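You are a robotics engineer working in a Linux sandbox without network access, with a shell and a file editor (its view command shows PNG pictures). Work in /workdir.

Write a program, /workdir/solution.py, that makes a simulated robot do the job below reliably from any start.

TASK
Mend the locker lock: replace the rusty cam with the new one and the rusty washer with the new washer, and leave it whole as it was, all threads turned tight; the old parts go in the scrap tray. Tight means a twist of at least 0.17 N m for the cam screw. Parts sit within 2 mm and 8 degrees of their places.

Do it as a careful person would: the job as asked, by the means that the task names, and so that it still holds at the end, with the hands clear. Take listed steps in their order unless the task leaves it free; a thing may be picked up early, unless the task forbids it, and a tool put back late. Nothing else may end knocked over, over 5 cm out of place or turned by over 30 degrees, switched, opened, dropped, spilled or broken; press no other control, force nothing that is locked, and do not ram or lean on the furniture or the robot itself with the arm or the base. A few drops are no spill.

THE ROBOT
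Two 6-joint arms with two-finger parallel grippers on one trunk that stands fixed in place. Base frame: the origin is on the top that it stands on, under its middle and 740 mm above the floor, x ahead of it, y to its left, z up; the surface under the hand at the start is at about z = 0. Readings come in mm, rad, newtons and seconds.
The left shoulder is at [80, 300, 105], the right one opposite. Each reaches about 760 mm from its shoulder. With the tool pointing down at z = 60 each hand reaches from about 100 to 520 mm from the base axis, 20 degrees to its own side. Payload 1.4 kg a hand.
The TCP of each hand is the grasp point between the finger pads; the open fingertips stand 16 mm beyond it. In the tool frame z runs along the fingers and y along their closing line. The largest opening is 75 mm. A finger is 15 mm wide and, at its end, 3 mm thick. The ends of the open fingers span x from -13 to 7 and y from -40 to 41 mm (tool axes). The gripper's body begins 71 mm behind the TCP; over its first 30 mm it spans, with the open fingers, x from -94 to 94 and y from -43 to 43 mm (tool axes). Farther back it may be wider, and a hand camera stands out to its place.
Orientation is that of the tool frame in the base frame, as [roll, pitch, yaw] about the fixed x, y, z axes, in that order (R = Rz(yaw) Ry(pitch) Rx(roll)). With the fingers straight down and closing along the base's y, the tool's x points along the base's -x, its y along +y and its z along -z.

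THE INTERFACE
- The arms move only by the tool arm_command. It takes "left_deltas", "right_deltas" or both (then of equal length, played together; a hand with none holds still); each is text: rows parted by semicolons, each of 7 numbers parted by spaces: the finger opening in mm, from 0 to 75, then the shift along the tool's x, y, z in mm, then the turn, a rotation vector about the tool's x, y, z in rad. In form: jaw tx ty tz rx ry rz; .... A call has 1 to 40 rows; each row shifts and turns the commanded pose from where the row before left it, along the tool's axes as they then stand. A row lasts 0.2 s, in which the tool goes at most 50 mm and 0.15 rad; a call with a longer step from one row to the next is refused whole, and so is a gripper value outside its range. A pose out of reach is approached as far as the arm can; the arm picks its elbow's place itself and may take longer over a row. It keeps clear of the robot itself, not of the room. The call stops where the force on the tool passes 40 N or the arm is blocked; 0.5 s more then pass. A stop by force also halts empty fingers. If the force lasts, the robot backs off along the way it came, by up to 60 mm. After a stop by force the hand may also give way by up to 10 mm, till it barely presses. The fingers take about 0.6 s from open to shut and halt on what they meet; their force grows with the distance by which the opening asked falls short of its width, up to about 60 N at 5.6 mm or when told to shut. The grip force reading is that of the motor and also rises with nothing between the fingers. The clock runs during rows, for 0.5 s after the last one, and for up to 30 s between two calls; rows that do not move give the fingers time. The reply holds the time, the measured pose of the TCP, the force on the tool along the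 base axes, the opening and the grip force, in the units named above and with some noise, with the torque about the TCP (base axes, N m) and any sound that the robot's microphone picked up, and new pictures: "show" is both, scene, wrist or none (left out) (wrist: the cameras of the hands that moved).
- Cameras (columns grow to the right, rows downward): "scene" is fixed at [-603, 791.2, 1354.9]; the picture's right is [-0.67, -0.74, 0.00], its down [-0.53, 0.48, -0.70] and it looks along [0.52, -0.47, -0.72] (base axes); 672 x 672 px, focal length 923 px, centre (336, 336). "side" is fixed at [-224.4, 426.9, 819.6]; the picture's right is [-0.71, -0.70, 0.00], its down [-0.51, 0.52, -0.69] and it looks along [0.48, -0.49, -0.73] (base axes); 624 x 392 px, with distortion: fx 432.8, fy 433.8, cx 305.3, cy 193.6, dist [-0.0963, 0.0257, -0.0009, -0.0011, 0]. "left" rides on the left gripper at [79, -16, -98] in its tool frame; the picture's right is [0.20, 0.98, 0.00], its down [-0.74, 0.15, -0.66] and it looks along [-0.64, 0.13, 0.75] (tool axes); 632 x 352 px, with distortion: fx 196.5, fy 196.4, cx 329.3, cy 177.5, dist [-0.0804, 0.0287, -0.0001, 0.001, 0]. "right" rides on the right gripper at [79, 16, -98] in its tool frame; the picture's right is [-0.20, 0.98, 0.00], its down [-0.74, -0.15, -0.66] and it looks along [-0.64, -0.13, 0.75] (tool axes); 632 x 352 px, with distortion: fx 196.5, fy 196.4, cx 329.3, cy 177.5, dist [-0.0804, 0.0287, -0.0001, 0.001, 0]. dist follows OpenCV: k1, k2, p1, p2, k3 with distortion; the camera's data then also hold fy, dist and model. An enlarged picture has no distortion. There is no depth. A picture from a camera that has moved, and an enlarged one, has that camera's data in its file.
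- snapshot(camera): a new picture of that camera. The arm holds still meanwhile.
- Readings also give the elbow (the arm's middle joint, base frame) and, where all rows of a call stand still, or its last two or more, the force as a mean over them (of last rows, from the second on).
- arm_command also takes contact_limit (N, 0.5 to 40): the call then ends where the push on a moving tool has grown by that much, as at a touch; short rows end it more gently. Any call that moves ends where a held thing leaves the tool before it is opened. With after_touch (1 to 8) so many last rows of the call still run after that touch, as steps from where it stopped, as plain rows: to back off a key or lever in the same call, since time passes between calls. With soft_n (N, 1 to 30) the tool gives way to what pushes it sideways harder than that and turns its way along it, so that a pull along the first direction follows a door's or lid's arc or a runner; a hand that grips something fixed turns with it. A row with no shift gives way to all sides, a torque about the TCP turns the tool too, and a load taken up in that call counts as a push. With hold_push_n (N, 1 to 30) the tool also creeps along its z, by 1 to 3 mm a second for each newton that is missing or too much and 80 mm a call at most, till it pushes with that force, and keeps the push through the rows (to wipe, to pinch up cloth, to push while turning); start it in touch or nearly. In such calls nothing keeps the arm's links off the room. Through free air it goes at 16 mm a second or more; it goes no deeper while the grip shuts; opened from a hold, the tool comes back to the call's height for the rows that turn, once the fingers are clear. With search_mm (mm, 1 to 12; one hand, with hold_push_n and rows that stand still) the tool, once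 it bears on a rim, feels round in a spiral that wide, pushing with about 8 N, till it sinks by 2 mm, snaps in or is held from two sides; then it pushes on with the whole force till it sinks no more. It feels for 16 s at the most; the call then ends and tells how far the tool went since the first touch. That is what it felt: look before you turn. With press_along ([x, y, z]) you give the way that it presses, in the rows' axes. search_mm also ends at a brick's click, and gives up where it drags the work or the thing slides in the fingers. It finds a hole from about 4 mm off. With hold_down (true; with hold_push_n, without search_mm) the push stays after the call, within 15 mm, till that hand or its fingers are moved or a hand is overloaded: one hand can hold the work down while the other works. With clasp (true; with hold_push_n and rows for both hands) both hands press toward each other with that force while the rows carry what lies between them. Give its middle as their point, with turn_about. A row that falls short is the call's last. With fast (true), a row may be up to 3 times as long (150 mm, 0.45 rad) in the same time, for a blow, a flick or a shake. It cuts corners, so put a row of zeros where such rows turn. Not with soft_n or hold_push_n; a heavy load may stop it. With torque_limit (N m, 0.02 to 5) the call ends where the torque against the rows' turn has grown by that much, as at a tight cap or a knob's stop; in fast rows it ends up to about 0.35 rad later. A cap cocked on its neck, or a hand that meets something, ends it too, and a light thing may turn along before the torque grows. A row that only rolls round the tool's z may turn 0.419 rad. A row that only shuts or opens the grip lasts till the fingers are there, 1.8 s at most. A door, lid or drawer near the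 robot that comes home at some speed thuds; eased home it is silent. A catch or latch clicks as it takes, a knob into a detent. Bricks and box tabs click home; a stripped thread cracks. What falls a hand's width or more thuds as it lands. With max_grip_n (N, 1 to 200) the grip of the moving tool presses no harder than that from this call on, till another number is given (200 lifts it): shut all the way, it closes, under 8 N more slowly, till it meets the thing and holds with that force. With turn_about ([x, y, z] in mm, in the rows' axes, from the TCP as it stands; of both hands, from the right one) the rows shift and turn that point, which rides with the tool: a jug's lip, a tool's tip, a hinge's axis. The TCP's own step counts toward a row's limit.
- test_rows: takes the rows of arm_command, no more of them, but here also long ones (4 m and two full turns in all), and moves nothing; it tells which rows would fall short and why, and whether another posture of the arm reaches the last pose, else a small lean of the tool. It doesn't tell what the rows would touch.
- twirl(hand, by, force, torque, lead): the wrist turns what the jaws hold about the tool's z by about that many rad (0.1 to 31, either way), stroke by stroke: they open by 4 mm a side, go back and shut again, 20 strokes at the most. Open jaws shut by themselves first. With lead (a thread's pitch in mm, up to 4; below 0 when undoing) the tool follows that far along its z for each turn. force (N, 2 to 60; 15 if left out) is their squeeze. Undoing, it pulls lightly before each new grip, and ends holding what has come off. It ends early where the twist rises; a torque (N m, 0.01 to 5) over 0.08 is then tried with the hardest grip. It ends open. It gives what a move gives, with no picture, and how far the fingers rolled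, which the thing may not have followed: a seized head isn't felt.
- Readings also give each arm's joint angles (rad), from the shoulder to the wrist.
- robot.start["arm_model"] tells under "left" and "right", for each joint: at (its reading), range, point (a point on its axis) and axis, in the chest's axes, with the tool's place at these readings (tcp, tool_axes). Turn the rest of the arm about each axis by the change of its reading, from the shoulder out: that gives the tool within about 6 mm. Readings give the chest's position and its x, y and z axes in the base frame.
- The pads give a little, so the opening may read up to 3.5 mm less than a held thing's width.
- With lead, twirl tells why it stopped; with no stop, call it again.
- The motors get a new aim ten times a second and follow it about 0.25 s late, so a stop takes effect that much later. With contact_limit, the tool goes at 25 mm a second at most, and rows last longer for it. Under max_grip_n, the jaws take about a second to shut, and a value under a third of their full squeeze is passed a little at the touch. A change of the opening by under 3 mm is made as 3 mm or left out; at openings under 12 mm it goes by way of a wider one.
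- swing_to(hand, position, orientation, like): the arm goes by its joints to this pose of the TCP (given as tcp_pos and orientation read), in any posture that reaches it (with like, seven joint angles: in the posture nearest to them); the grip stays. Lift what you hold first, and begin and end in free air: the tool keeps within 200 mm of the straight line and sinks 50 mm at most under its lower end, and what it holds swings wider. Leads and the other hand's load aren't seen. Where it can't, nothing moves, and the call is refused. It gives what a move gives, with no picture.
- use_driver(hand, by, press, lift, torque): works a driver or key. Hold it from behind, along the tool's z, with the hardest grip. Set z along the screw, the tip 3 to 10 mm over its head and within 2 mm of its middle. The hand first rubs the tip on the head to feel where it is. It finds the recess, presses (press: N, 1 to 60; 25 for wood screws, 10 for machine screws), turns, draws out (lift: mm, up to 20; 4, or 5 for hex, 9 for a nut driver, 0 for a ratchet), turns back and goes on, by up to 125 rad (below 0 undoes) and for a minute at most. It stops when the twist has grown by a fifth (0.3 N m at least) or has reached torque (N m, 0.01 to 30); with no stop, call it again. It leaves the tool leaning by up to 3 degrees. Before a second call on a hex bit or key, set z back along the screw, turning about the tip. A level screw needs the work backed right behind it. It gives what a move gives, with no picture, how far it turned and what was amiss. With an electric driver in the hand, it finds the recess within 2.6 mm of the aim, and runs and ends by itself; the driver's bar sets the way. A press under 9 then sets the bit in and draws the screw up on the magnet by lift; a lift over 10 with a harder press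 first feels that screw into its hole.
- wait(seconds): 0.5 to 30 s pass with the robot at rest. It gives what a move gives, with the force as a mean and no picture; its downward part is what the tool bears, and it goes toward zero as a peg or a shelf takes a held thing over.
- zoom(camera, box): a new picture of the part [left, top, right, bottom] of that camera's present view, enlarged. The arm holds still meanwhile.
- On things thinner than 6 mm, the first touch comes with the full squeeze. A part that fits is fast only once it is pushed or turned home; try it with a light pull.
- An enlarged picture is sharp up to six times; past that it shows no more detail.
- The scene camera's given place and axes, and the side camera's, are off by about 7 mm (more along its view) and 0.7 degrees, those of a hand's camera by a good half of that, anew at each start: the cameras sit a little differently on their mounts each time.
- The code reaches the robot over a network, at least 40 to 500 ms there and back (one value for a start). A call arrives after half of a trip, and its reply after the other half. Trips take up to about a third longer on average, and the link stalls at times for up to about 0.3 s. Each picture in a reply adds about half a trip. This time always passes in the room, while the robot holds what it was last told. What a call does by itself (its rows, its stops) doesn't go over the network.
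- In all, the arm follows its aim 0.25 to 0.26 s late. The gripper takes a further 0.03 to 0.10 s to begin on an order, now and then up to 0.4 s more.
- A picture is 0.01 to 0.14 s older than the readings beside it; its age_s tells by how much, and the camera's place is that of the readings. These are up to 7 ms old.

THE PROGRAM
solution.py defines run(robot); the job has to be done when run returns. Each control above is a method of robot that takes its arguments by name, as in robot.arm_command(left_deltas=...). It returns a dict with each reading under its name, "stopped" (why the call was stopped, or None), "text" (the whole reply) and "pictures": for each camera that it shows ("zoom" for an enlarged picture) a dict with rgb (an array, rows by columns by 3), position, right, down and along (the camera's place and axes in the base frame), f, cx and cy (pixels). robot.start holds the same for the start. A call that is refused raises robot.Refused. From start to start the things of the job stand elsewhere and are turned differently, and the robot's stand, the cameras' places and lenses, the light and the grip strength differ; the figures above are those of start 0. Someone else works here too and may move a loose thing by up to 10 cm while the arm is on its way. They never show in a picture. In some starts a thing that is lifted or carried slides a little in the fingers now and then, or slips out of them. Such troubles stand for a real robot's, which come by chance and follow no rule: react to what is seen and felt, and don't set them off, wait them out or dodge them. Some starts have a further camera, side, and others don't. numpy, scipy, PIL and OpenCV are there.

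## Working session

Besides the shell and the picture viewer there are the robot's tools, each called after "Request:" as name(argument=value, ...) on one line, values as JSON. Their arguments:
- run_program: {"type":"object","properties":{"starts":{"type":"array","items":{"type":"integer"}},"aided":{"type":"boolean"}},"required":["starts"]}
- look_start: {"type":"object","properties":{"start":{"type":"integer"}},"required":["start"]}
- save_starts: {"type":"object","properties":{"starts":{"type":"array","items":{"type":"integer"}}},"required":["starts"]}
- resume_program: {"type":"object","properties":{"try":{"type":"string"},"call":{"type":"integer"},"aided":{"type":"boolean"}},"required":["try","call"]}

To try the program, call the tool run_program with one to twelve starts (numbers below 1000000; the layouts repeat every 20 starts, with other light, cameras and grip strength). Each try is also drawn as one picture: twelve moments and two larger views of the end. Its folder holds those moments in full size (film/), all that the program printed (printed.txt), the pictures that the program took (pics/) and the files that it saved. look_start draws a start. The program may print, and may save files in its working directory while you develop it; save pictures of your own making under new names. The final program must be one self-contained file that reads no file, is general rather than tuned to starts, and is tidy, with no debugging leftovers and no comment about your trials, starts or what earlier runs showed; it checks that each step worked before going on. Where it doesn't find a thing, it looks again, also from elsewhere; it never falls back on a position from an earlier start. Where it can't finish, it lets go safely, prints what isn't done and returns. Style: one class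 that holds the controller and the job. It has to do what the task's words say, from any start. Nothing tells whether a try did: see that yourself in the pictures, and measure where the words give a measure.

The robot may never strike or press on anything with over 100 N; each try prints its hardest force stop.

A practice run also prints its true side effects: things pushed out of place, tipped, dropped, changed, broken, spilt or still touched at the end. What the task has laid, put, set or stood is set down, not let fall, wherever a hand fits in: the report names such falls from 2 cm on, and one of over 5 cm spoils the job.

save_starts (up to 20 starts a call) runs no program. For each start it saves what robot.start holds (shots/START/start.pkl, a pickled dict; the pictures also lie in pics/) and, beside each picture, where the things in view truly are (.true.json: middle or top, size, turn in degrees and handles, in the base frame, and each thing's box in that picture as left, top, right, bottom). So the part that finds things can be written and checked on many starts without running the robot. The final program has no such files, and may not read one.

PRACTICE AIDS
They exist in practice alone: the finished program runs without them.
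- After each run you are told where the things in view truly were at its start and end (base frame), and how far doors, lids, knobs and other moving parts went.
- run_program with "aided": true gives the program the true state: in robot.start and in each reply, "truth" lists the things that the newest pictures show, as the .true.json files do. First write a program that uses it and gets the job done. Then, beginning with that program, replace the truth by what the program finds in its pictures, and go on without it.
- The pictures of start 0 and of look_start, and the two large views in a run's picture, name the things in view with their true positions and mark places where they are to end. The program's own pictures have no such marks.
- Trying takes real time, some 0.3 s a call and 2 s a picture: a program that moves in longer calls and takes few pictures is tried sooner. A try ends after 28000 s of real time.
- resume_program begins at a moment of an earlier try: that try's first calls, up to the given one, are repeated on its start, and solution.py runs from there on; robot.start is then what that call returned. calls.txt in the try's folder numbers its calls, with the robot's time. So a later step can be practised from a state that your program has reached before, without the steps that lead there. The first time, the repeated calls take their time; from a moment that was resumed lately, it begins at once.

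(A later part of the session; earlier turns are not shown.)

```bash
cd /workdir && cat core.py | sed -n 1,420p
```

```text
"""Mend the locker lock: swap its cam and washer for new ones and tighten the screw again.

Lengths are in mm, poses are 4 x 4 matrices in the base frame. A part's own frame lies in the middle
of its hole on the top face, with z up and x along the cam's tongue. The arms' readings are only
locally true, so each thing is measured with the camera of the hand that is about to touch it.
"""
from contextlib import suppress
from functools import partial
from itertools import product
from types import SimpleNamespace as Record

import cv2
import numpy as np
from scipy.optimize import least_squares
from scipy.spatial.transform import Rotation

# ------------------------------------------------------------------------------------- geometry


def rotation(vector):
    return cv2.Rodrigues(np.asarray(vector, float).reshape(3, 1))[0]


def rotvec(matrix):
    return Rotation.from_matrix(matrix[:3, :3]).as_rotvec()


def frame(turn=np.eye(3), place=(0, 0, 0)):
    pose = np.eye(4)
    pose[:3, :3], pose[:3, 3] = turn, place
    return pose


def inverse(pose):
    return frame(pose[:3, :3].T, -pose[:3, :3].T @ pose[:3, 3])


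def shift(x=0, y=0, z=0):
    return frame(place=(x, y, z))


def spin(x=0, y=0, z=0):
    """A turn by a rotation vector in degrees."""
    return frame(rotation(np.radians([x, y, z])))


def apply(pose, points):
    return np.asarray(points, float) @ pose[:3, :3].T + pose[:3, 3]


def blend(start, end, share):
    step = inverse(start) @ end
    return start @ frame(rotation(rotvec(step) * share), step[:3, 3] * share)


def yaw_of(pose):
    return np.degrees(np.arctan2(pose[1, 0], pose[0, 0]))


def tilt_of(pose):
    return np.degrees(np.arccos(min(1, abs(pose[2, 2]))))


def level(pose):
    return shift(*pose[:3, 3]) @ spin(z=yaw_of(pose))


def wrap(degrees, period=360):
    return (degrees + period / 2) % period - period / 2


def reaching(heading, lean=0):
    """The tool pose that has the fingertips' lowest edge at the origin.

    The hand faces along the heading, with its camera behind it, and points that way by the lean.
    """
    contact = 1.4 + np.clip(lean / 6, -4, 4)
    corner = 7 if lean > 0 else -4.2
    rise = (corner - contact) * np.sin(np.radians(lean))
    return shift(z=rise) @ spin(z=heading) @ spin(y=180 - lean) @ shift(-contact, 0, -16)


# --------------------------------------------------------------------------------------- shapes


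def arc(radius, first=0, last=360, centre=(0, 0)):
    angles = np.radians(np.linspace(first, last, max(4, int(abs(last - first) / 7.5)) + 1))
    return np.c_[np.cos(angles), np.sin(angles)] * radius + centre


def rectangle(length, width, centre=(0, 0)):
    return np.array([[-1, -1], [1, -1], [1, 1], [-1, 1], [-1, -1]]) * (length / 2, width / 2) + centre


def prism(outline, *heights):
    return np.vstack([np.c_[outline, np.full(len(outline), z)] for z in heights])


def edges(corners, step=.8, underside=False):
    """Samples along a line of points: place, direction, and whether only a facing wall shows it."""
    rows, corners = [], np.asarray(corners, float)
    for a, b in zip(corners[:-1], corners[1:]):
        length = np.linalg.norm(b - a)
        count = max(1, round(length / step))
        if length > 1e-6:
            rows += [[*(a + (b - a) * (k + .5) / count), *(b - a) / length, underside]
                     for k in range(count)]
    return np.array(rows)


def plate(outlines, top, bottom, step=.8):
    return np.vstack([edges(prism(outline, z), step, z == bottom)
                      for z in (top, bottom) for outline in outlines])


def washer_outline():
    quarter = np.vstack([[[14.5, -1.5], [14.5, 1.5]], arc(15.96, 5.4, 84.6)])
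    return np.vstack([quarter @ spin(z=90 * k)[:2, :2].T for k in range(4)] + [quarter[:1]])


def cam_outline():
    return np.vstack([arc(12, 80, 280), arc(3, -80, 0, (30, -4)), arc(3, 0, 80, (30, 4)),
                      arc(12, 80, 280)[:1]])


def screw_edges(eye):
    """The loose screw's rims and flanks that show from an eye in its frame."""
    across = np.array([-eye[1], eye[0]]) / (np.hypot(*eye[:2]) + 1e-9)
    flanks = [edges([(*across * radius, low), (*across * radius, high)], .5)
              for size, low, high in ((2.95, -9.1, 0), (5.5, 1, 3.8)) for radius in (size, -size)]
    rows = np.vstack([LOOSE_SCREW.edges, *flanks])
    rays = rows[:, None, :3] + np.linspace(.3, 18, 60)[:, None] * eye / np.linalg.norm(eye)
    inside = np.hypot(rays[..., 0], rays[..., 1]) < np.interp(rays[..., 2], *SCREW_PROFILE, 0, 0) - .1
    return rows[~inside.any(1)]


def fingertips(opening):
    """The fingers' edges that a hand's camera sees, in the tool's axes, from the fingers' end."""
    rows = []
    for side in (1, -1):
        inner = opening / 2 + .1
        for a, b, step in (((4.5, 0, 16), (-3, 0, 16), .7), ((-5.6, 0, 14.5), (-18.5, 0, 0), 1.5),
                           ((6.7, 1.2, 15.3), (6.7, 2.1, 15.3), .15), ((7, 3.18, 13), (7.1, 5.73, -2), 1)):
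            rows.append(edges((np.array([a, b]) + (0, inner, -16)) * (1, side, 1), step))
    return Record(edges=np.vstack(rows), size=35)


def finger_solids(opening):
    """Convex pieces of the two fingers, in the tool frame."""
    sections = [(16, -4.5, 3), (-10, -28, 7.5), (-58, -70, 28)]
    return [np.array([(x, side * (opening / 2 + y), z) for z, front, thick in pair
                      for x in (front, 7.2) for y in (0, thick)])
            for side in (1, -1) for pair in (sections[:2], sections[1:])]


def hand_points(opening):
    """Points on the fingers, the gripper's body and the camera's line of sight, in the tool frame."""
    fingers = [(solid[:4] + (solid[4:8] - solid[:4]) * share) * (1, side, 1)
               for solid in finger_solids(opening)[:2] for side in (1, -1)
               for share in np.linspace(0, 1, 9)]
    fingers += [(ring + ring[::-1]) / 2 for ring in fingers]
    body = list(product(np.linspace(-94, 100, 9), np.linspace(-46, 46, 5), (-71, -120)))
    sight = [np.linspace((20, side, 0), (54, side, -50), 6) for side in (-12, 0, 12)]
    return np.vstack([*fingers, body, *sight])


HOLE = rectangle(9.6, 9.6)[::-1]
WASHER_OUTLINE, CAM_OUTLINE = washer_outline(), cam_outline()
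PITCH = 1.
SCREW_PROFILE = (-10, -9.1, 0, 0, 1, 1, 3.8, 5), (2.25, 2.95, 2.95, 7.5, 7.5, 5.5, 5.5, 4.5)  # z, radius
LEANING = [(0, 0), *arc(15)[:-1:8], *arc(28)[:-1:4]]
TOPPLED = [(0, 0), *arc(22)[:-1:6], *arc(45)[:-1:3], *arc(62)[:-1:2], *arc(125)[:-1:6], (180, 0)]
BLOCK_AT, RAILS_AT = (0, -33), [(x, 25.5) for x in (-51.5, -29.5, 15.5, 49)]

# A shape has edges, points on its face that show its colour, a size, a period of symmetry and the
# tilts at which it may rest. A grip is a heading, an offset along x, the width between the fingers,
# and a cost. The fingertips reach below a plate's top face by its depth.
WASHER = Record(edges=plate([WASHER_OUTLINE, HOLE], 0, -3), outline=WASHER_OUTLINE, size=32,
                period=90, face=arc(10)[::4], depth=2.9, tilts=LEANING,
                grips=[(heading, 0, 32, .5 if heading % 90 else 0) for heading in range(0, 360, 15)])
CAM = Record(edges=plate([CAM_OUTLINE, HOLE], 0, -3), outline=CAM_OUTLINE, size=40, period=360,
             face=np.vstack([arc(9.5)[::6], rectangle(12, 7, (21, 0))]), depth=3, tilts=LEANING,
             grips=[(0, 0, 24, 0), (180, 0, 24, 0), (90, 10.5, 45, 4), (270, 10.5, 45, 4)])
STACK = Record(edges=np.vstack([plate([CAM_OUTLINE], 0, -3), plate([WASHER_OUTLINE], -3, -6)]),
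               solids=[prism(CAM_OUTLINE, 0, -3)], size=42, period=360,
               face=np.vstack([arc(11)[::6], rectangle(12, 7, (21, 0))]))
SCREW = Record(edges=np.vstack([plate([arc(7.5)], 1, 0), edges(prism(arc(4.5), 5)),
                                *[edges(prism(arc(5.5), z), underside=True) for z in (1, 3.8)]]),
               solids=[prism(arc(5.5), 1, 4.4)], size=20,
               head=np.vstack([prism(arc(7.5), 0, 1), prism(arc(5.2), 5)]))
SCREW.hull = np.vstack([SCREW.head, prism(arc(2.5), -10)])
BORE = Record(edges=edges(prism(arc(2.5), -.2), .3), size=8)
SPINDLE = Record(edges=np.vstack([BORE.edges, edges(prism(rectangle(9, 9), -.2))]), size=12)
BARE_LOCK = Record(edges=np.vstack([SPINDLE.edges, edges(prism(arc(9), -6)),
                                    edges(prism(arc(9.5), -24), underside=True),
                                    edges(prism(arc(12.9, 30, 390)[::8], -24))]),
                   solids=[prism(rectangle(9, 9), -.2, -5.9), prism(arc(9.3), -6.5, -23.9)], size=22)
LOCK_WITH_WASHER = Record(edges=np.vstack([SPINDLE.edges, plate([WASHER_OUTLINE], -3, -6)]), size=32)
OPEN_LOCK = Record(edges=np.vstack([SPINDLE.edges, STACK.edges]), solids=STACK.solids, size=42)
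HELD_SCREW = Record(edges=np.vstack([SCREW.edges, edges(prism(arc(2.25), -10), .3, underside=True)]),
                    solids=SCREW.solids + [prism(arc(7.5), 0, 1)], size=20)
LOOSE_SCREW = Record(edges=np.vstack([edges(prism(arc(radius)[::1 + (radius < 3)], z))
                                      for z, radius in zip(*SCREW_PROFILE)]),
                     size=20, period=1, face=arc(3)[:-1:8], tilts=TOPPLED)
BLOCK = Record(edges=np.vstack([plate([rectangle(28, 22)], 0, -12), edges(prism(arc(3.5), 0), .3)]), size=28)
TRAY = Record(edges=plate([rectangle(130, 110)], 0, -30, 4), size=150, period=180,
              face=np.vstack([rectangle(100, 80), rectangle(50, 40)]), hull=prism(rectangle(130, 110), 0, -30))
BOARD = Record(edges=np.vstack([plate([rectangle(140, 100)], 0, -8, 4),
                                edges(prism(rectangle(28, 22, BLOCK_AT), 12), 3),
                                edges(prism(arc(3.5, centre=BLOCK_AT)[::3], 12), 2),
                                *[edges(prism(rectangle(5, 26, at), 8), 4) for at in RAILS_AT[:2]]]),
               size=100, period=360, face=np.vstack([rectangle(120, 80), rectangle(60, 30)]))
DOOR_RIM = np.vstack([edges(prism(rectangle(250, 200, (-101, -22)), -20), 3),
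                      edges(prism(rectangle(247, 197, (-101, -22))[::-1], -28), 3, underside=True)])

# Obstacles: the middle of the top, length, width and corner radius, in the frame of a thing.
MAST = [((0, 0, 55), 0, 0, 50), ((0, 0, 105), 0, 0, 33), ((0, 0, 900), 0, 0, 25)]
DOOR = [((-101, -22, -26), 250, 200, 0), ((0, 0, -6), 0, 0, 9),
        *[((x, -22, -18), 3, 200, 0) for x in (-224.5, 22.5)],
        *[((-101, y, -18), 250, 3, 0) for y in (-120.5, 76.5)],
        *[((-128, y, -12), 170, 26, 0) for y in (-127, 85)]]
FITTINGS = [((0, 0, 0), 140, 100, 0), ((*BLOCK_AT, 18), 28, 22, 0),
            *[((*at, 8), 5, 26, 0) for at in RAILS_AT]]
CAM_BOX = [((10.5, 0, 0), 45, 24, 0)]
TRAY_WALLS = [*[((x, 0, 0), 3, 110, 0) for x in (-63.5, 63.5)], *[((0, y, 0), 130, 3, 0) for y in (-53.5, 53.5)]]

# How the old parts look while they lie on the spindle.
MOUNTED = {"rusty cam": Record(**vars(CAM) | vars(OPEN_LOCK) | {"depth": 3.3}),
           "rusty washer": Record(**vars(WASHER) | {"edges": LOCK_WITH_WASHER.edges + 3 * np.eye(7)[2],
                                                   "depth": 4.5})}

# A colour is a tint and its spread.
BRASS, STEEL, RUST = (.18, .78, .18, .27), (0, .07, .13, .17), (.43, .33, .16, .18)
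WOOD, RED = (.17, .33, .15, .18), (1, .1, .35, .25)

# The things to be found: shape, colour, and the heights at which the top face may lie.
THINGS = {
    "lock": (STACK, RUST, (60,)), "tray": (TRAY, RED, (30,)), "board": (BOARD, WOOD, (8,)),
    "new washer": (WASHER, BRASS, (6, 40)), "new cam": (CAM, STEEL, (4, 19, 40)),
    "rusty washer": (WASHER, RUST, (6, 40)), "rusty cam": (CAM, RUST, (6, 40)),
    "screw": (LOOSE_SCREW, STEEL, (14, 39, 63)),
}


# --------------------------------------------------------------------------------------- vision


def camera_pose(picture):
    axes = np.c_[picture["right"], picture["down"], picture["along"]]
    return frame(Rotation.from_matrix(axes).as_matrix(), picture["position"])


def make_view(picture, pose):
    """A picture with its camera. Its screens are pixel tests for what stands in front."""
    image = cv2.GaussianBlur(picture["rgb"].astype(np.float32), (0, 0), .8)
    return Record(image=image, pose=pose, focal=picture["f"], screens=[],
                  centre=np.array([picture["cx"], picture["cy"]]))


def project(view, points):
    local = apply(inverse(view.pose), points)
    return view.centre + view.focal * local[..., :2] / np.maximum(local[..., 2:], 1)


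def in_picture(view, pixels, border=3):
    return ((pixels > border) & (pixels < np.array(view.image.shape[1::-1]) - border)).all(-1)


def sample(image, pixels):
    grid = np.clip(pixels - .5, -9, 9999).astype(np.float32).reshape(len(pixels), -1, 2)
    values = cv2.remap(image, grid, None, cv2.INTER_LINEAR, borderMode=cv2.BORDER_REPLICATE)
    return values.reshape(pixels.shape[:-1] + image.shape[2:])


def beyond(view, points, pixels):
    """How far pixels lie outside the convex outline of these points."""
    corners = project(view, points)
    hull = corners[cv2.convexHull(corners.astype(np.float32), returnPoints=False)[:, 0]]
    sides = np.roll(hull, -1, 0) - hull
    normals = sides[:, ::-1] * (1, -1) / (np.linalg.norm(sides, axis=1)[:, None] + 1e-9)
    return (pixels @ normals.T - (hull * normals).sum(1)).max(-1)


def silhouette(view, points, grow=2.5):
    """A test for whether pixels are covered by the convex body of these points."""
    return lambda pixels: beyond(view, points, pixels) < grow


def plate_screen(view, pose, outline):
    """A test for whether pixels are covered by a plate with a square hole."""
    body = silhouette(view, apply(pose, prism(outline, 0, -3)))
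    top, bottom = (silhouette(view, apply(pose, prism(HOLE, z)), -2.5) for z in (0, -3))
    return lambda pixels: body(pixels) & ~(top(pixels) & bottom(pixels))


def facing(shape, eye):
    """The edges that aren't hidden beneath their own wall from an eye in the shape's frame."""
    if shape is LOOSE_SCREW:
        return screw_edges(eye)
    rows = shape.edges
    sight = eye - rows[:, :3]
    sight /= np.linalg.norm(sight, axis=1)[:, None]
    return rows[(rows[:, 6] == 0) | (rows[:, 4] * sight[:, 0] - rows[:, 3] * sight[:, 1] > .12)]


def shown_edges(view, shape, pose):
    """The edges of a shape that the camera can see."""
    rows = facing(shape, apply(inverse(pose), view.pose[:3, 3]))
    pixels = project(view, apply(pose, rows[:, :3]))
    shown = unscreened(view, pixels)
    for solid in getattr(shape, "solids", ()):
        below = rows[:, 2] < solid[:, 2].min() + .01
        shown &= ~(below & silhouette(view, apply(pose, solid), -.5)(pixels))
    return rows[shown]


def find_edges(view, points, directions, reach):
    """For each edge point: its normal in the picture, the way to the picture's edge, and a weight."""
    pixels = project(view, points)
    along = project(view, points + directions * .1) - pixels
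    along /= np.linalg.norm(along, axis=1)[:, None] + 1e-9
    normals = along[:, ::-1] * (1, -1)
    steps = np.arange(-int(2 * reach) - 4, int(2 * reach) + 5) / 2
    grid = (pixels[:, None, None] + steps[:, None, None] * normals[:, None, None]
            + np.array([-1.5, 0, 1.5])[:, None] * along[:, None, None])
    profile = sample(view.image, grid).mean(2)
    slope = np.linalg.norm(profile[:, 4:] - profile[:, :-4], axis=2)
    slope *= 5 / np.sqrt(profile.mean((1, 2)) + 10)[:, None]
    steps, middle = steps[3:-3], slope[:, 1:-1]
    peaks = (middle >= slope[:, :-2]) & (middle >= slope[:, 2:])
    best = (peaks * middle / (middle + 6) * np.exp(-(steps / reach) ** 2)).argmax(1)
    each = np.arange(len(best))
    a, b, c = (slope[each, best + k] for k in range(3))
    offsets = steps[best] + np.clip((a - c) / np.minimum(a - 2 * b + c, -1e-6), -2, 2) / 4
    return normals, offsets, peaks[each, best] * b ** 2 / (b ** 2 + 9)


def fit(view, shape, pose, slack=(8, 8, 8, 6, 6, 8), reach=1.8):
    """Pull a shape's edges onto the picture's. The slack (mm, degrees) ties it to the first pose."""
    prior, stiffness = pose, np.diag(1 / np.r_[slack[:3], np.radians(slack[3:])] ** 2)
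    scale = view.focal / np.linalg.norm(pose[:3, 3] - view.pose[:3, 3])
    for span in np.geomspace(max(3, reach * scale), 2.5, 9):
        rows = shown_edges(view, shape, pose)
        if len(rows) < 8:
            return Record(pose=pose, score=0., share=0.)
        points = apply(pose, rows[:, :3])
        normals, offsets, weights = find_edges(view, points, rows[:, 3:6] @ pose[:3, :3].T, span)
        local = apply(inverse(view.pose), points)
        pull = np.c_[normals, -(normals * local[:, :2]).sum(1) / local[:, 2]] * view.focal / local[:, 2:]
        pull = pull @ view.pose[:3, :3].T @ pose[:3, :3]
        jacobian = np.c_[pull, np.cross(rows[:, :3], pull)]
        back, step = inverse(pose) @ prior, np.zeros(6)
        for width in np.array([.6, .4, .3, .25]) * span:
            trust = weights / (1 + ((offsets - jacobian @ step) / width) ** 2) ** 2 / max(1, span / 3) ** 2
            step = np.linalg.solve(jacobian.T @ (jacobian * trust[:, None]) + stiffness,
                                   jacobian.T @ (trust * offsets)
                                   + stiffness @ np.r_[back[:3, 3], rotvec(back)])
        pose = pose @ frame(rotation(step[3:]), step[:3])
    agreement = weights * np.exp(-.5 * (offsets - jacobian @ step) ** 2)
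    return Record(pose=pose, score=agreement.mean(), share=len(rows) / len(shape.edges))


def tint(rgb):
    """How much redder than green and how much greener than blue, whatever the brightness."""
    logs = np.log(rgb + 12)
    return logs[..., :2] - logs[..., 1:]


def likeness(rgb, colour):
    """From 0 to 1, how well pixels agree with a colour: its tint and the spread of that."""
    return np.exp(-.5 * (((tint(rgb) - colour[:2]) / colour[2:]) ** 2).sum(-1) ** 2).astype(np.float32)


def unscreened(view, pixels):
    seen = in_picture(view, pixels)
    for screen in view.screens:
        seen &= ~screen(pixels)
    return seen


def edge_maps(view, plane, scale, cells, colour):
    """The picture laid onto a plane: how strong its edges are in eight directions, then its colour."""
    native = view.focal / np.linalg.norm(plane[:3, 3] - view.pose[:3, 3])
    image = cv2.GaussianBlur(view.image, (0, 0), max(.3, .5 * native / scale))
    axis = np.arange(-cells, cells + 1) / scale
    pixels = project(view, apply(plane, np.dstack([*np.meshgrid(axis, axis), np.zeros((len(axis),) * 2)])))
    seen, top = unscreened(view, pixels), cv2.GaussianBlur(sample(image, pixels), (0, 0), .8)
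    dx, dy = (cv2.Sobel(np.log(top + 12), cv2.CV_32F, k, 1 - k) / 8 for k in (1, 0))
    slopes = [np.linalg.norm(dx * float(np.cos(a)) + dy * float(np.sin(a)), axis=2)
              for a in np.arange(8) * np.pi / 8]
    slopes = [np.maximum(slopes[k] - .7 * slopes[k - 4], 0) for k in range(8)]
    maps = [np.where(seen, slope / (slope + .05), np.float32(.2)) for slope in slopes]
    return maps + [np.where(seen, likeness(top, colour), np.float32(.4))] if colour else maps


def roundness(maps, scale):
    """From 0 to 1, how well edges of all directions meet within a screw's width of each cell."""
    strength, direction = np.clip(2.5 * np.max(maps, 0) - .5, 0, 1), np.argmax(maps, 0)
    shares = [cv2.GaussianBlur(strength * (direction == k), (0, 0), 4 * scale) for k in range(8)]
    return np.minimum(np.min(shares, 0) / .03, 1)


def candidates(view, shape, colour, around, radius, yaws=(0,), heights=(0,), tilts=((0, 0),)):
    """Scores and poses, best first, where a shape shows near a given pose."""
    scale = min(44 / shape.size, 1.2 * view.focal / np.linalg.norm(around[:3, 3] - view.pose[:3, 3]))
    pad = int((np.linalg.norm(shape.edges[:, :2], axis=1) + 2 * np.abs(shape.edges[:, 2])).max() * scale) + 2
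    free, found = int(radius * scale), []

    def gather(maps, points, layers):
        cells = np.clip(np.round(points * scale), -pad, pad).astype(int) + pad
        return sum(maps[k][y:y + 2 * free + 1, x:x + 2 * free + 1]
                   for (x, y), k in zip(cells, layers)) / len(cells)

    for height in heights:
        plane = shift(z=height) @ shift(*around[:3, 3])
        maps = edge_maps(view, plane, scale, free + pad, colour)
        if colour and shape is LOOSE_SCREW:
            maps[8] *= roundness(maps[:8], scale)
        eye = apply(inverse(plane), view.pose[:3, 3])
        for turn in (spin(*tilt) @ frame(around[:3, :3]) @ spin(z=yaw) for tilt in tilts for yaw in yaws):
```

Request:
run_program(starts=[139,121,126,127,131,122,123,125,128,133])

```text
start 139: the program ran to its end; ended at 1020 s after 506 calls; force stops 0; side effects: none; picture: runs/063_start139/film.png
truly, at the start (base frame, mm): new washer middle [194.0, -96.0, 2.0], turned -67.0 degrees; new cam middle [183.0, 70.0, 18.0], turned -58.0 degrees; cam screw middle [300.0, -90.0, 57.0], turned -90.0 degrees; rusty cam middle [300.0, -79.0, 58.0], turned -90.0 degrees; rusty washer middle [300.0, -90.0, 55.0], turned -90.0 degrees; scrap tray top [273.0, 267.0, 4.0], turned -101.0 degrees; red scrap tray middle [273.0, 267.0, 15.0], turned -101.0 degrees; leaflet middle [594.0, -134.0, 133.0], turned -99.0 degrees; cross screwdriver middle [343.0, 36.0, 15.0], turned -94.0 degrees; spares board middle [223.0, 54.0, 10.0], turned -58.0 degrees
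truly, at the end (base frame, mm): new washer middle [300.0, -90.0, 55.0], turned -177.0 degrees; new cam middle [301.0, -79.0, 58.0], turned -92.0 degrees; cam screw middle [300.0, -90.0, 57.0], turned 66.0 degrees; rusty cam middle [270.0, 293.0, 6.0], turned -2.0 degrees; rusty washer middle [273.0, 253.0, 6.0], turned -13.0 degrees; scrap tray top [273.0, 267.0, 4.0], turned -101.0 degrees; red scrap tray middle [273.0, 267.0, 15.0], turned -101.0 degrees; leaflet middle [594.0, -134.0, 133.0], turned -99.0 degrees; cross screwdriver middle [343.0, 36.0, 15.0], turned -94.0 degrees; spares board middle [223.0, 54.0, 10.0], turned -58.0 degrees
Done: the lock is mended and the old parts are in the tray.

start 121: the program ran to its end; ended at 1317 s after 686 calls; force stops 0; side effects: none; picture: runs/063_start121/film.png
truly, at the start (base frame, mm): new washer middle [225.0, -40.0, 2.0], turned 34.0 degrees; new cam middle [197.0, 133.0, 18.0], turned -108.0 degrees; cam screw middle [300.0, -90.0, 57.0], turned -90.0 degrees; rusty cam middle [300.0, -79.0, 58.0], turned -90.0 degrees; rusty washer middle [300.0, -90.0, 55.0], turned -90.0 degrees; scrap tray top [379.0, 275.0, 4.0], turned -86.0 degrees; red scrap tray middle [379.0, 275.0, 15.0], turned -86.0 degrees; cross screwdriver middle [390.0, 47.0, 15.0], turned -97.0 degrees; spares board middle [210.0, 92.0, 10.0], turned -108.0 degrees; leaflet middle [609.0, -64.0, 133.0], turned -84.0 degrees
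truly, at the end (base frame, mm): new washer middle [300.0, -90.0, 55.0], turned 86.0 degrees; new cam middle [300.0, -80.0, 58.0], turned -89.0 degrees; cam screw middle [300.0, -90.0, 57.0], turned -168.0 degrees; rusty cam middle [378.0, 296.0, 6.0], turned 4.0 degrees; rusty washer middle [381.0, 253.0, 6.0], turned -109.0 degrees; scrap tray top [379.0, 275.0, 4.0], turned -86.0 degrees; red scrap tray middle [379.0, 275.0, 15.0], turned -86.0 degrees; cross screwdriver middle [390.0, 47.0, 15.0], turned -97.0 degrees; spares board middle [211.0, 93.0, 10.0], turned -108.0 degrees; leaflet middle [609.0, -64.0, 133.0], turned -84.0 degrees
Done: the lock is mended and the old parts are in the tray.

start 126: the program ran to its end; ended at 723 s after 418 calls; force stops 0; side effects: none; picture: runs/063_start126/film.png
truly, at the start (base frame, mm): new washer middle [198.0, -160.0, 8.0], turned -116.0 degrees; new cam middle [133.0, -71.0, 18.0], turned -60.0 degrees; cam screw middle [300.0, -190.0, 57.0], turned -90.0 degrees; rusty cam middle [300.0, -179.0, 58.0], turned -90.0 degrees; rusty washer middle [300.0, -190.0, 55.0], turned -90.0 degrees; scrap tray top [216.0, 159.0, 4.0], turned -103.0 degrees; leaflet middle [567.0, -186.0, 133.0], turned -89.0 degrees; red scrap tray middle [216.0, 159.0, 15.0], turned -103.0 degrees; cross screwdriver middle [320.0, -43.0, 15.0], turned -69.0 degrees; spares board middle [172.0, -89.0, 10.0], turned -60.0 degrees
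truly, at the end (base frame, mm): new washer middle [300.0, -190.0, 56.0], turned -92.0 degrees; new cam middle [300.0, -179.0, 59.0], turned -89.0 degrees; cam screw middle [202.0, -72.0, 18.0], turned 69.0 degrees; rusty cam middle [212.0, 157.0, 6.0], turned -112.0 degrees; rusty washer middle [209.0, 137.0, 9.0], turned -22.0 degrees; scrap tray top [215.0, 160.0, 4.0], turned -103.0 degrees; leaflet middle [567.0, -186.0, 133.0], turned -89.0 degrees; red scrap tray middle [215.0, 160.0, 15.0], turned -103.0 degrees; spares board middle [173.0, -89.0, 10.0], turned -60.0 degrees; cross screwdriver middle [320.0, -43.0, 15.0], turned -69.0 degrees
Stopped, as the screw's thread doesn't catch. Not done: put the screw back and tighten it; check the lock.

start 127: the program ran to its end; ended at 827 s after 605 calls; force stops 0; side effects: none; picture: runs/063_start127/film.png
truly, at the start (base frame, mm): new washer middle [89.0, -18.0, 6.0], turned 128.0 degrees; new cam middle [141.0, 71.0, 18.0], turned -99.0 degrees; rusty cam middle [300.0, -79.0, 58.0], turned -90.0 degrees; scrap tray top [304.0, 294.0, 4.0], turned -64.0 degrees; red scrap tray middle [304.0, 294.0, 15.0], turned -64.0 degrees; leaflet middle [575.0, -173.0, 133.0], turned -84.0 degrees; cross screwdriver middle [349.0, 16.0, 15.0], turned -98.0 degrees; spares board middle [160.0, 33.0, 10.0], turned -99.0 degrees
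truly, at the end (base frame, mm): new washer middle [89.0, -18.0, 6.0], turned 127.0 degrees; new cam middle [141.0, 71.0, 18.0], turned -99.0 degrees; cam screw middle [192.0, 28.0, 18.0], turned -23.0 degrees; rusty cam middle [305.0, 278.0, 9.0], turned 16.0 degrees; rusty washer middle [315.0, 278.0, 6.0], turned 15.0 degrees; scrap tray top [305.0, 295.0, 4.0], turned -64.0 degrees; red scrap tray middle [305.0, 295.0, 15.0], turned -64.0 degrees; leaflet middle [575.0, -173.0, 133.0], turned -84.0 degrees; cross screwdriver middle [349.0, 16.0, 15.0], turned -98.0 degrees; spares board middle [160.0, 33.0, 10.0], turned -99.0 degrees
Stopped, as the new washer can't be picked up. Not done: fit the new washer; fit the new cam; put the screw back and tighten it; check the lock.

start 131: the program ran to its end; ended at 1095 s after 515 calls; force stops 0; side effects: none; picture: runs/063_start131/film.png
truly, at the start (base frame, mm): new washer middle [183.0, 39.0, 10.0], turned 95.0 degrees; new cam middle [132.0, 19.0, 18.0], turned -72.0 degrees; cam screw middle [300.0, -90.0, 57.0], turned -90.0 degrees; rusty cam middle [300.0, -79.0, 58.0], turned -90.0 degrees; rusty washer middle [300.0, -90.0, 55.0], turned -90.0 degrees; scrap tray top [361.0, 274.0, 4.0], turned -126.0 degrees; red scrap tray middle [361.0, 274.0, 15.0], turned -126.0 degrees; leaflet middle [595.0, -110.0, 133.0], turned -95.0 degrees; cross screwdriver middle [318.0, 43.0, 15.0], turned -90.0 degrees; spares board middle [167.0, -6.0, 10.0], turned -72.0 degrees
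truly, at the end (base frame, mm): new washer middle [300.0, -90.0, 55.0], turned 86.0 degrees; new cam middle [301.0, -80.0, 58.0], turned -95.0 degrees; cam screw middle [300.0, -90.0, 57.0], turned 66.0 degrees; rusty cam middle [372.0, 293.0, 6.0], turned 1.0 degrees; rusty washer middle [354.0, 261.0, 6.0], turned -36.0 degrees; scrap tray top [361.0, 276.0, 4.0], turned -126.0 degrees; red scrap tray middle [361.0, 276.0, 15.0], turned -126.0 degrees; cross screwdriver middle [318.0, 43.0, 15.0], turned -90.0 degrees; leaflet middle [595.0, -110.0, 133.0], turned -95.0 degrees
Done: the lock is mended and the old parts are in the tray.

start 122: the program ran to its end; ended at 888 s after 424 calls; force stops 0; side effects: none; picture: runs/063_start122/film.png
truly, at the start (base frame, mm): new washer middle [187.0, 15.0, 2.0], turned 136.0 degrees; new cam middle [258.0, -76.0, 18.0], turned -104.0 degrees; cam screw middle [300.0, -190.0, 57.0], turned -90.0 degrees; rusty cam middle [300.0, -179.0, 58.0], turned -90.0 degrees; rusty washer middle [300.0, -190.0, 55.0], turned -90.0 degrees; scrap tray top [248.0, 168.0, 4.0], turned -59.0 degrees; leaflet middle [579.0, -312.0, 133.0], turned -76.0 degrees; red scrap tray middle [248.0, 168.0, 15.0], turned -59.0 degrees; cross screwdriver middle [385.0, -96.0, 15.0], turned -86.0 degrees; spares board middle [274.0, -116.0, 10.0], turned -104.0 degrees
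truly, at the end (base frame, mm): new washer middle [300.0, -190.0, 55.0], turned 88.0 degrees; new cam middle [300.0, -180.0, 58.0], turned -91.0 degrees; cam screw middle [300.0, -190.0, 57.0], turned 50.0 degrees; rusty cam middle [245.0, 142.0, 6.0], turned -110.0 degrees; rusty washer middle [232.0, 179.0, 6.0], turned -15.0 degrees; scrap tray top [246.0, 169.0, 4.0], turned -60.0 degrees; leaflet middle [579.0, -312.0, 133.0], turned -76.0 degrees; red scrap tray middle [246.0, 169.0, 15.0], turned -60.0 degrees; spares board middle [274.0, -116.0, 10.0], turned -104.0 degrees; cross screwdriver middle [385.0, -96.0, 15.0], turned -86.0 degrees
Done: the lock is mended and the old parts are in the tray.

start 123: the program ran to its end; ended at 855 s after 454 calls; force stops 0; side effects: none; picture: runs/063_start123/film.png
truly, at the start (base frame, mm): new washer middle [187.0, 101.0, 2.0], turned -68.0 degrees; new cam middle [268.0, 174.0, 18.0], turned -98.0 degrees; cam screw middle [300.0, -40.0, 57.0], turned -90.0 degrees; rusty cam middle [300.0, -29.0, 58.0], turned -90.0 degrees; rusty washer middle [300.0, -40.0, 55.0], turned -90.0 degrees; scrap tray top [301.0, 326.0, 4.0], turned -69.0 degrees; red scrap tray middle [301.0, 326.0, 15.0], turned -69.0 degrees; leaflet middle [574.0, -256.0, 133.0], turned -97.0 degrees; spares board middle [288.0, 137.0, 10.0], turned -98.0 degrees; cross screwdriver middle [383.0, 75.0, 15.0], turned -89.0 degrees
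truly, at the end (base frame, mm): new washer middle [300.0, -40.0, 55.0], turned -2.0 degrees; new cam middle [301.0, -30.0, 58.0], turned -94.0 degrees; cam screw middle [300.0, -40.0, 57.0], turned 70.0 degrees; rusty cam middle [289.0, 353.0, 6.0], turned 11.0 degrees; rusty washer middle [309.0, 317.0, 6.0], turned 1.0 degrees; scrap tray top [300.0, 330.0, 4.0], turned -69.0 degrees; red scrap tray middle [300.0, 330.0, 15.0], turned -69.0 degrees; leaflet middle [574.0, -256.0, 133.0], turned -97.0 degrees; spares board middle [288.0, 137.0, 10.0], turned -98.0 degrees; cross screwdriver middle [383.0, 75.0, 15.0], turned -89.0 degrees
Done: the lock is mended and the old parts are in the tray.

start 125: the program ran to its end; ended at 2078 s after 986 calls; force stops 0; side effects: none; picture: runs/063_start125/film.png
truly, at the start (base frame, mm): new washer middle [218.0, 0.0, 10.0], turned 21.0 degrees; new cam middle [175.0, -29.0, 18.0], turned -62.0 degrees; cam screw middle [300.0, -190.0, 57.0], turned -90.0 degrees; rusty cam middle [300.0, -179.0, 58.0], turned -90.0 degrees; rusty washer middle [300.0, -190.0, 55.0], turned -90.0 degrees; scrap tray top [235.0, 135.0, 4.0], turned -110.0 degrees; leaflet middle [578.0, -308.0, 133.0], turned -103.0 degrees; red scrap tray middle [235.0, 135.0, 15.0], turned -110.0 degrees; cross screwdriver middle [371.0, -60.0, 15.0], turned -81.0 degrees; spares board middle [213.0, -48.0, 10.0], turned -62.0 degrees
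truly, at the end (base frame, mm): new washer middle [300.0, -190.0, 55.0], turned -91.0 degrees; new cam middle [301.0, -180.0, 58.0], turned -92.0 degrees; cam screw middle [300.0, -190.0, 57.0], turned -139.0 degrees; rusty cam middle [223.0, 112.0, 6.0], turned -22.0 degrees; rusty washer middle [225.0, 114.0, 9.0], turned -86.0 degrees; scrap tray top [235.0, 135.0, 4.0], turned -110.0 degrees; leaflet middle [578.0, -308.0, 133.0], turned -103.0 degrees; red scrap tray middle [235.0, 135.0, 15.0], turned -110.0 degrees; cross screwdriver middle [371.0, -60.0, 15.0], turned -81.0 degrees; spares board middle [213.0, -49.0, 10.0], turned -61.0 degrees
Done: the lock is mended and the old parts are in the tray.

start 128: the program ran to its end; ended at 1089 s after 602 calls; force stops 0; side effects: none; picture: runs/063_start128/film.png
truly, at the start (base frame, mm): new washer middle [238.0, -83.0, 2.0], turned -9.0 degrees; new cam middle [122.0, 30.0, 18.0], turned -108.0 degrees; cam screw middle [250.0, -140.0, 57.0], turned -90.0 degrees; rusty cam middle [250.0, -129.0, 58.0], turned -90.0 degrees; rusty washer middle [250.0, -140.0, 55.0], turned -90.0 degrees; scrap tray top [359.0, 221.0, 4.0], turned -103.0 degrees; red scrap tray middle [359.0, 221.0, 15.0], turned -103.0 degrees; leaflet middle [532.0, -248.0, 133.0], turned -94.0 degrees; cross screwdriver middle [339.0, 24.0, 15.0], turned -69.0 degrees; spares board middle [135.0, -10.0, 10.0], turned -108.0 degrees
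truly, at the end (base frame, mm): new washer middle [250.0, -140.0, 55.0], turned -3.0 degrees; new cam middle [250.0, -129.0, 58.0], turned -91.0 degrees; cam screw middle [250.0, -140.0, 57.0], turned 70.0 degrees; rusty cam middle [363.0, 240.0, 6.0], turned 80.0 degrees; rusty washer middle [356.0, 204.0, 7.0], turned -32.0 degrees; scrap tray top [359.0, 221.0, 4.0], turned -103.0 degrees; red scrap tray middle [359.0, 221.0, 15.0], turned -103.0 degrees; leaflet middle [532.0, -248.0, 133.0], turned -94.0 degrees; cross screwdriver middle [339.0, 24.0, 15.0], turned -69.0 degrees
Done: the lock is mended and the old parts are in the tray.

start 133: the program ran to its end; ended at 1354 s after 794 calls; force stops 0; side effects: none; picture: runs/063_start133/film.png
truly, at the start (base frame, mm): new washer middle [170.0, -255.0, 2.0], turned 65.0 degrees; new cam middle [184.0, -113.0, 18.0], turned -127.0 degrees; cam screw middle [300.0, -190.0, 57.0], turned -90.0 degrees; rusty cam middle [300.0, -179.0, 58.0], turned -90.0 degrees; rusty washer middle [300.0, -190.0, 55.0], turned -90.0 degrees; scrap tray top [174.0, 87.0, 4.0], turned -71.0 degrees; leaflet middle [569.0, -174.0, 133.0], turned -89.0 degrees; spares board middle [183.0, -156.0, 10.0], turned -127.0 degrees; cross screwdriver middle [323.0, -44.0, 15.0], turned -86.0 degrees; red scrap tray middle [174.0, 87.0, 15.0], turned -71.0 degrees
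truly, at the end (base frame, mm): new washer middle [300.0, -190.0, 55.0], turned 0.0 degrees; new cam middle [300.0, -179.0, 58.0], turned -91.0 degrees; cam screw middle [300.0, -190.0, 57.0], turned -2.0 degrees; rusty cam middle [177.0, 73.0, 6.0], turned -108.0 degrees; rusty washer middle [164.0, 99.0, 7.0], turned -16.0 degrees; scrap tray top [174.0, 87.0, 4.0], turned -71.0 degrees; leaflet middle [569.0, -174.0, 133.0], turned -89.0 degrees; spares board middle [183.0, -156.0, 10.0], turned -127.0 degrees; red scrap tray middle [174.0, 87.0, 15.0], turned -71.0 degrees; cross screwdriver middle [323.0, -44.0, 15.0], turned -86.0 degrees
Done: the lock is mended and the old parts are in the tray.
```

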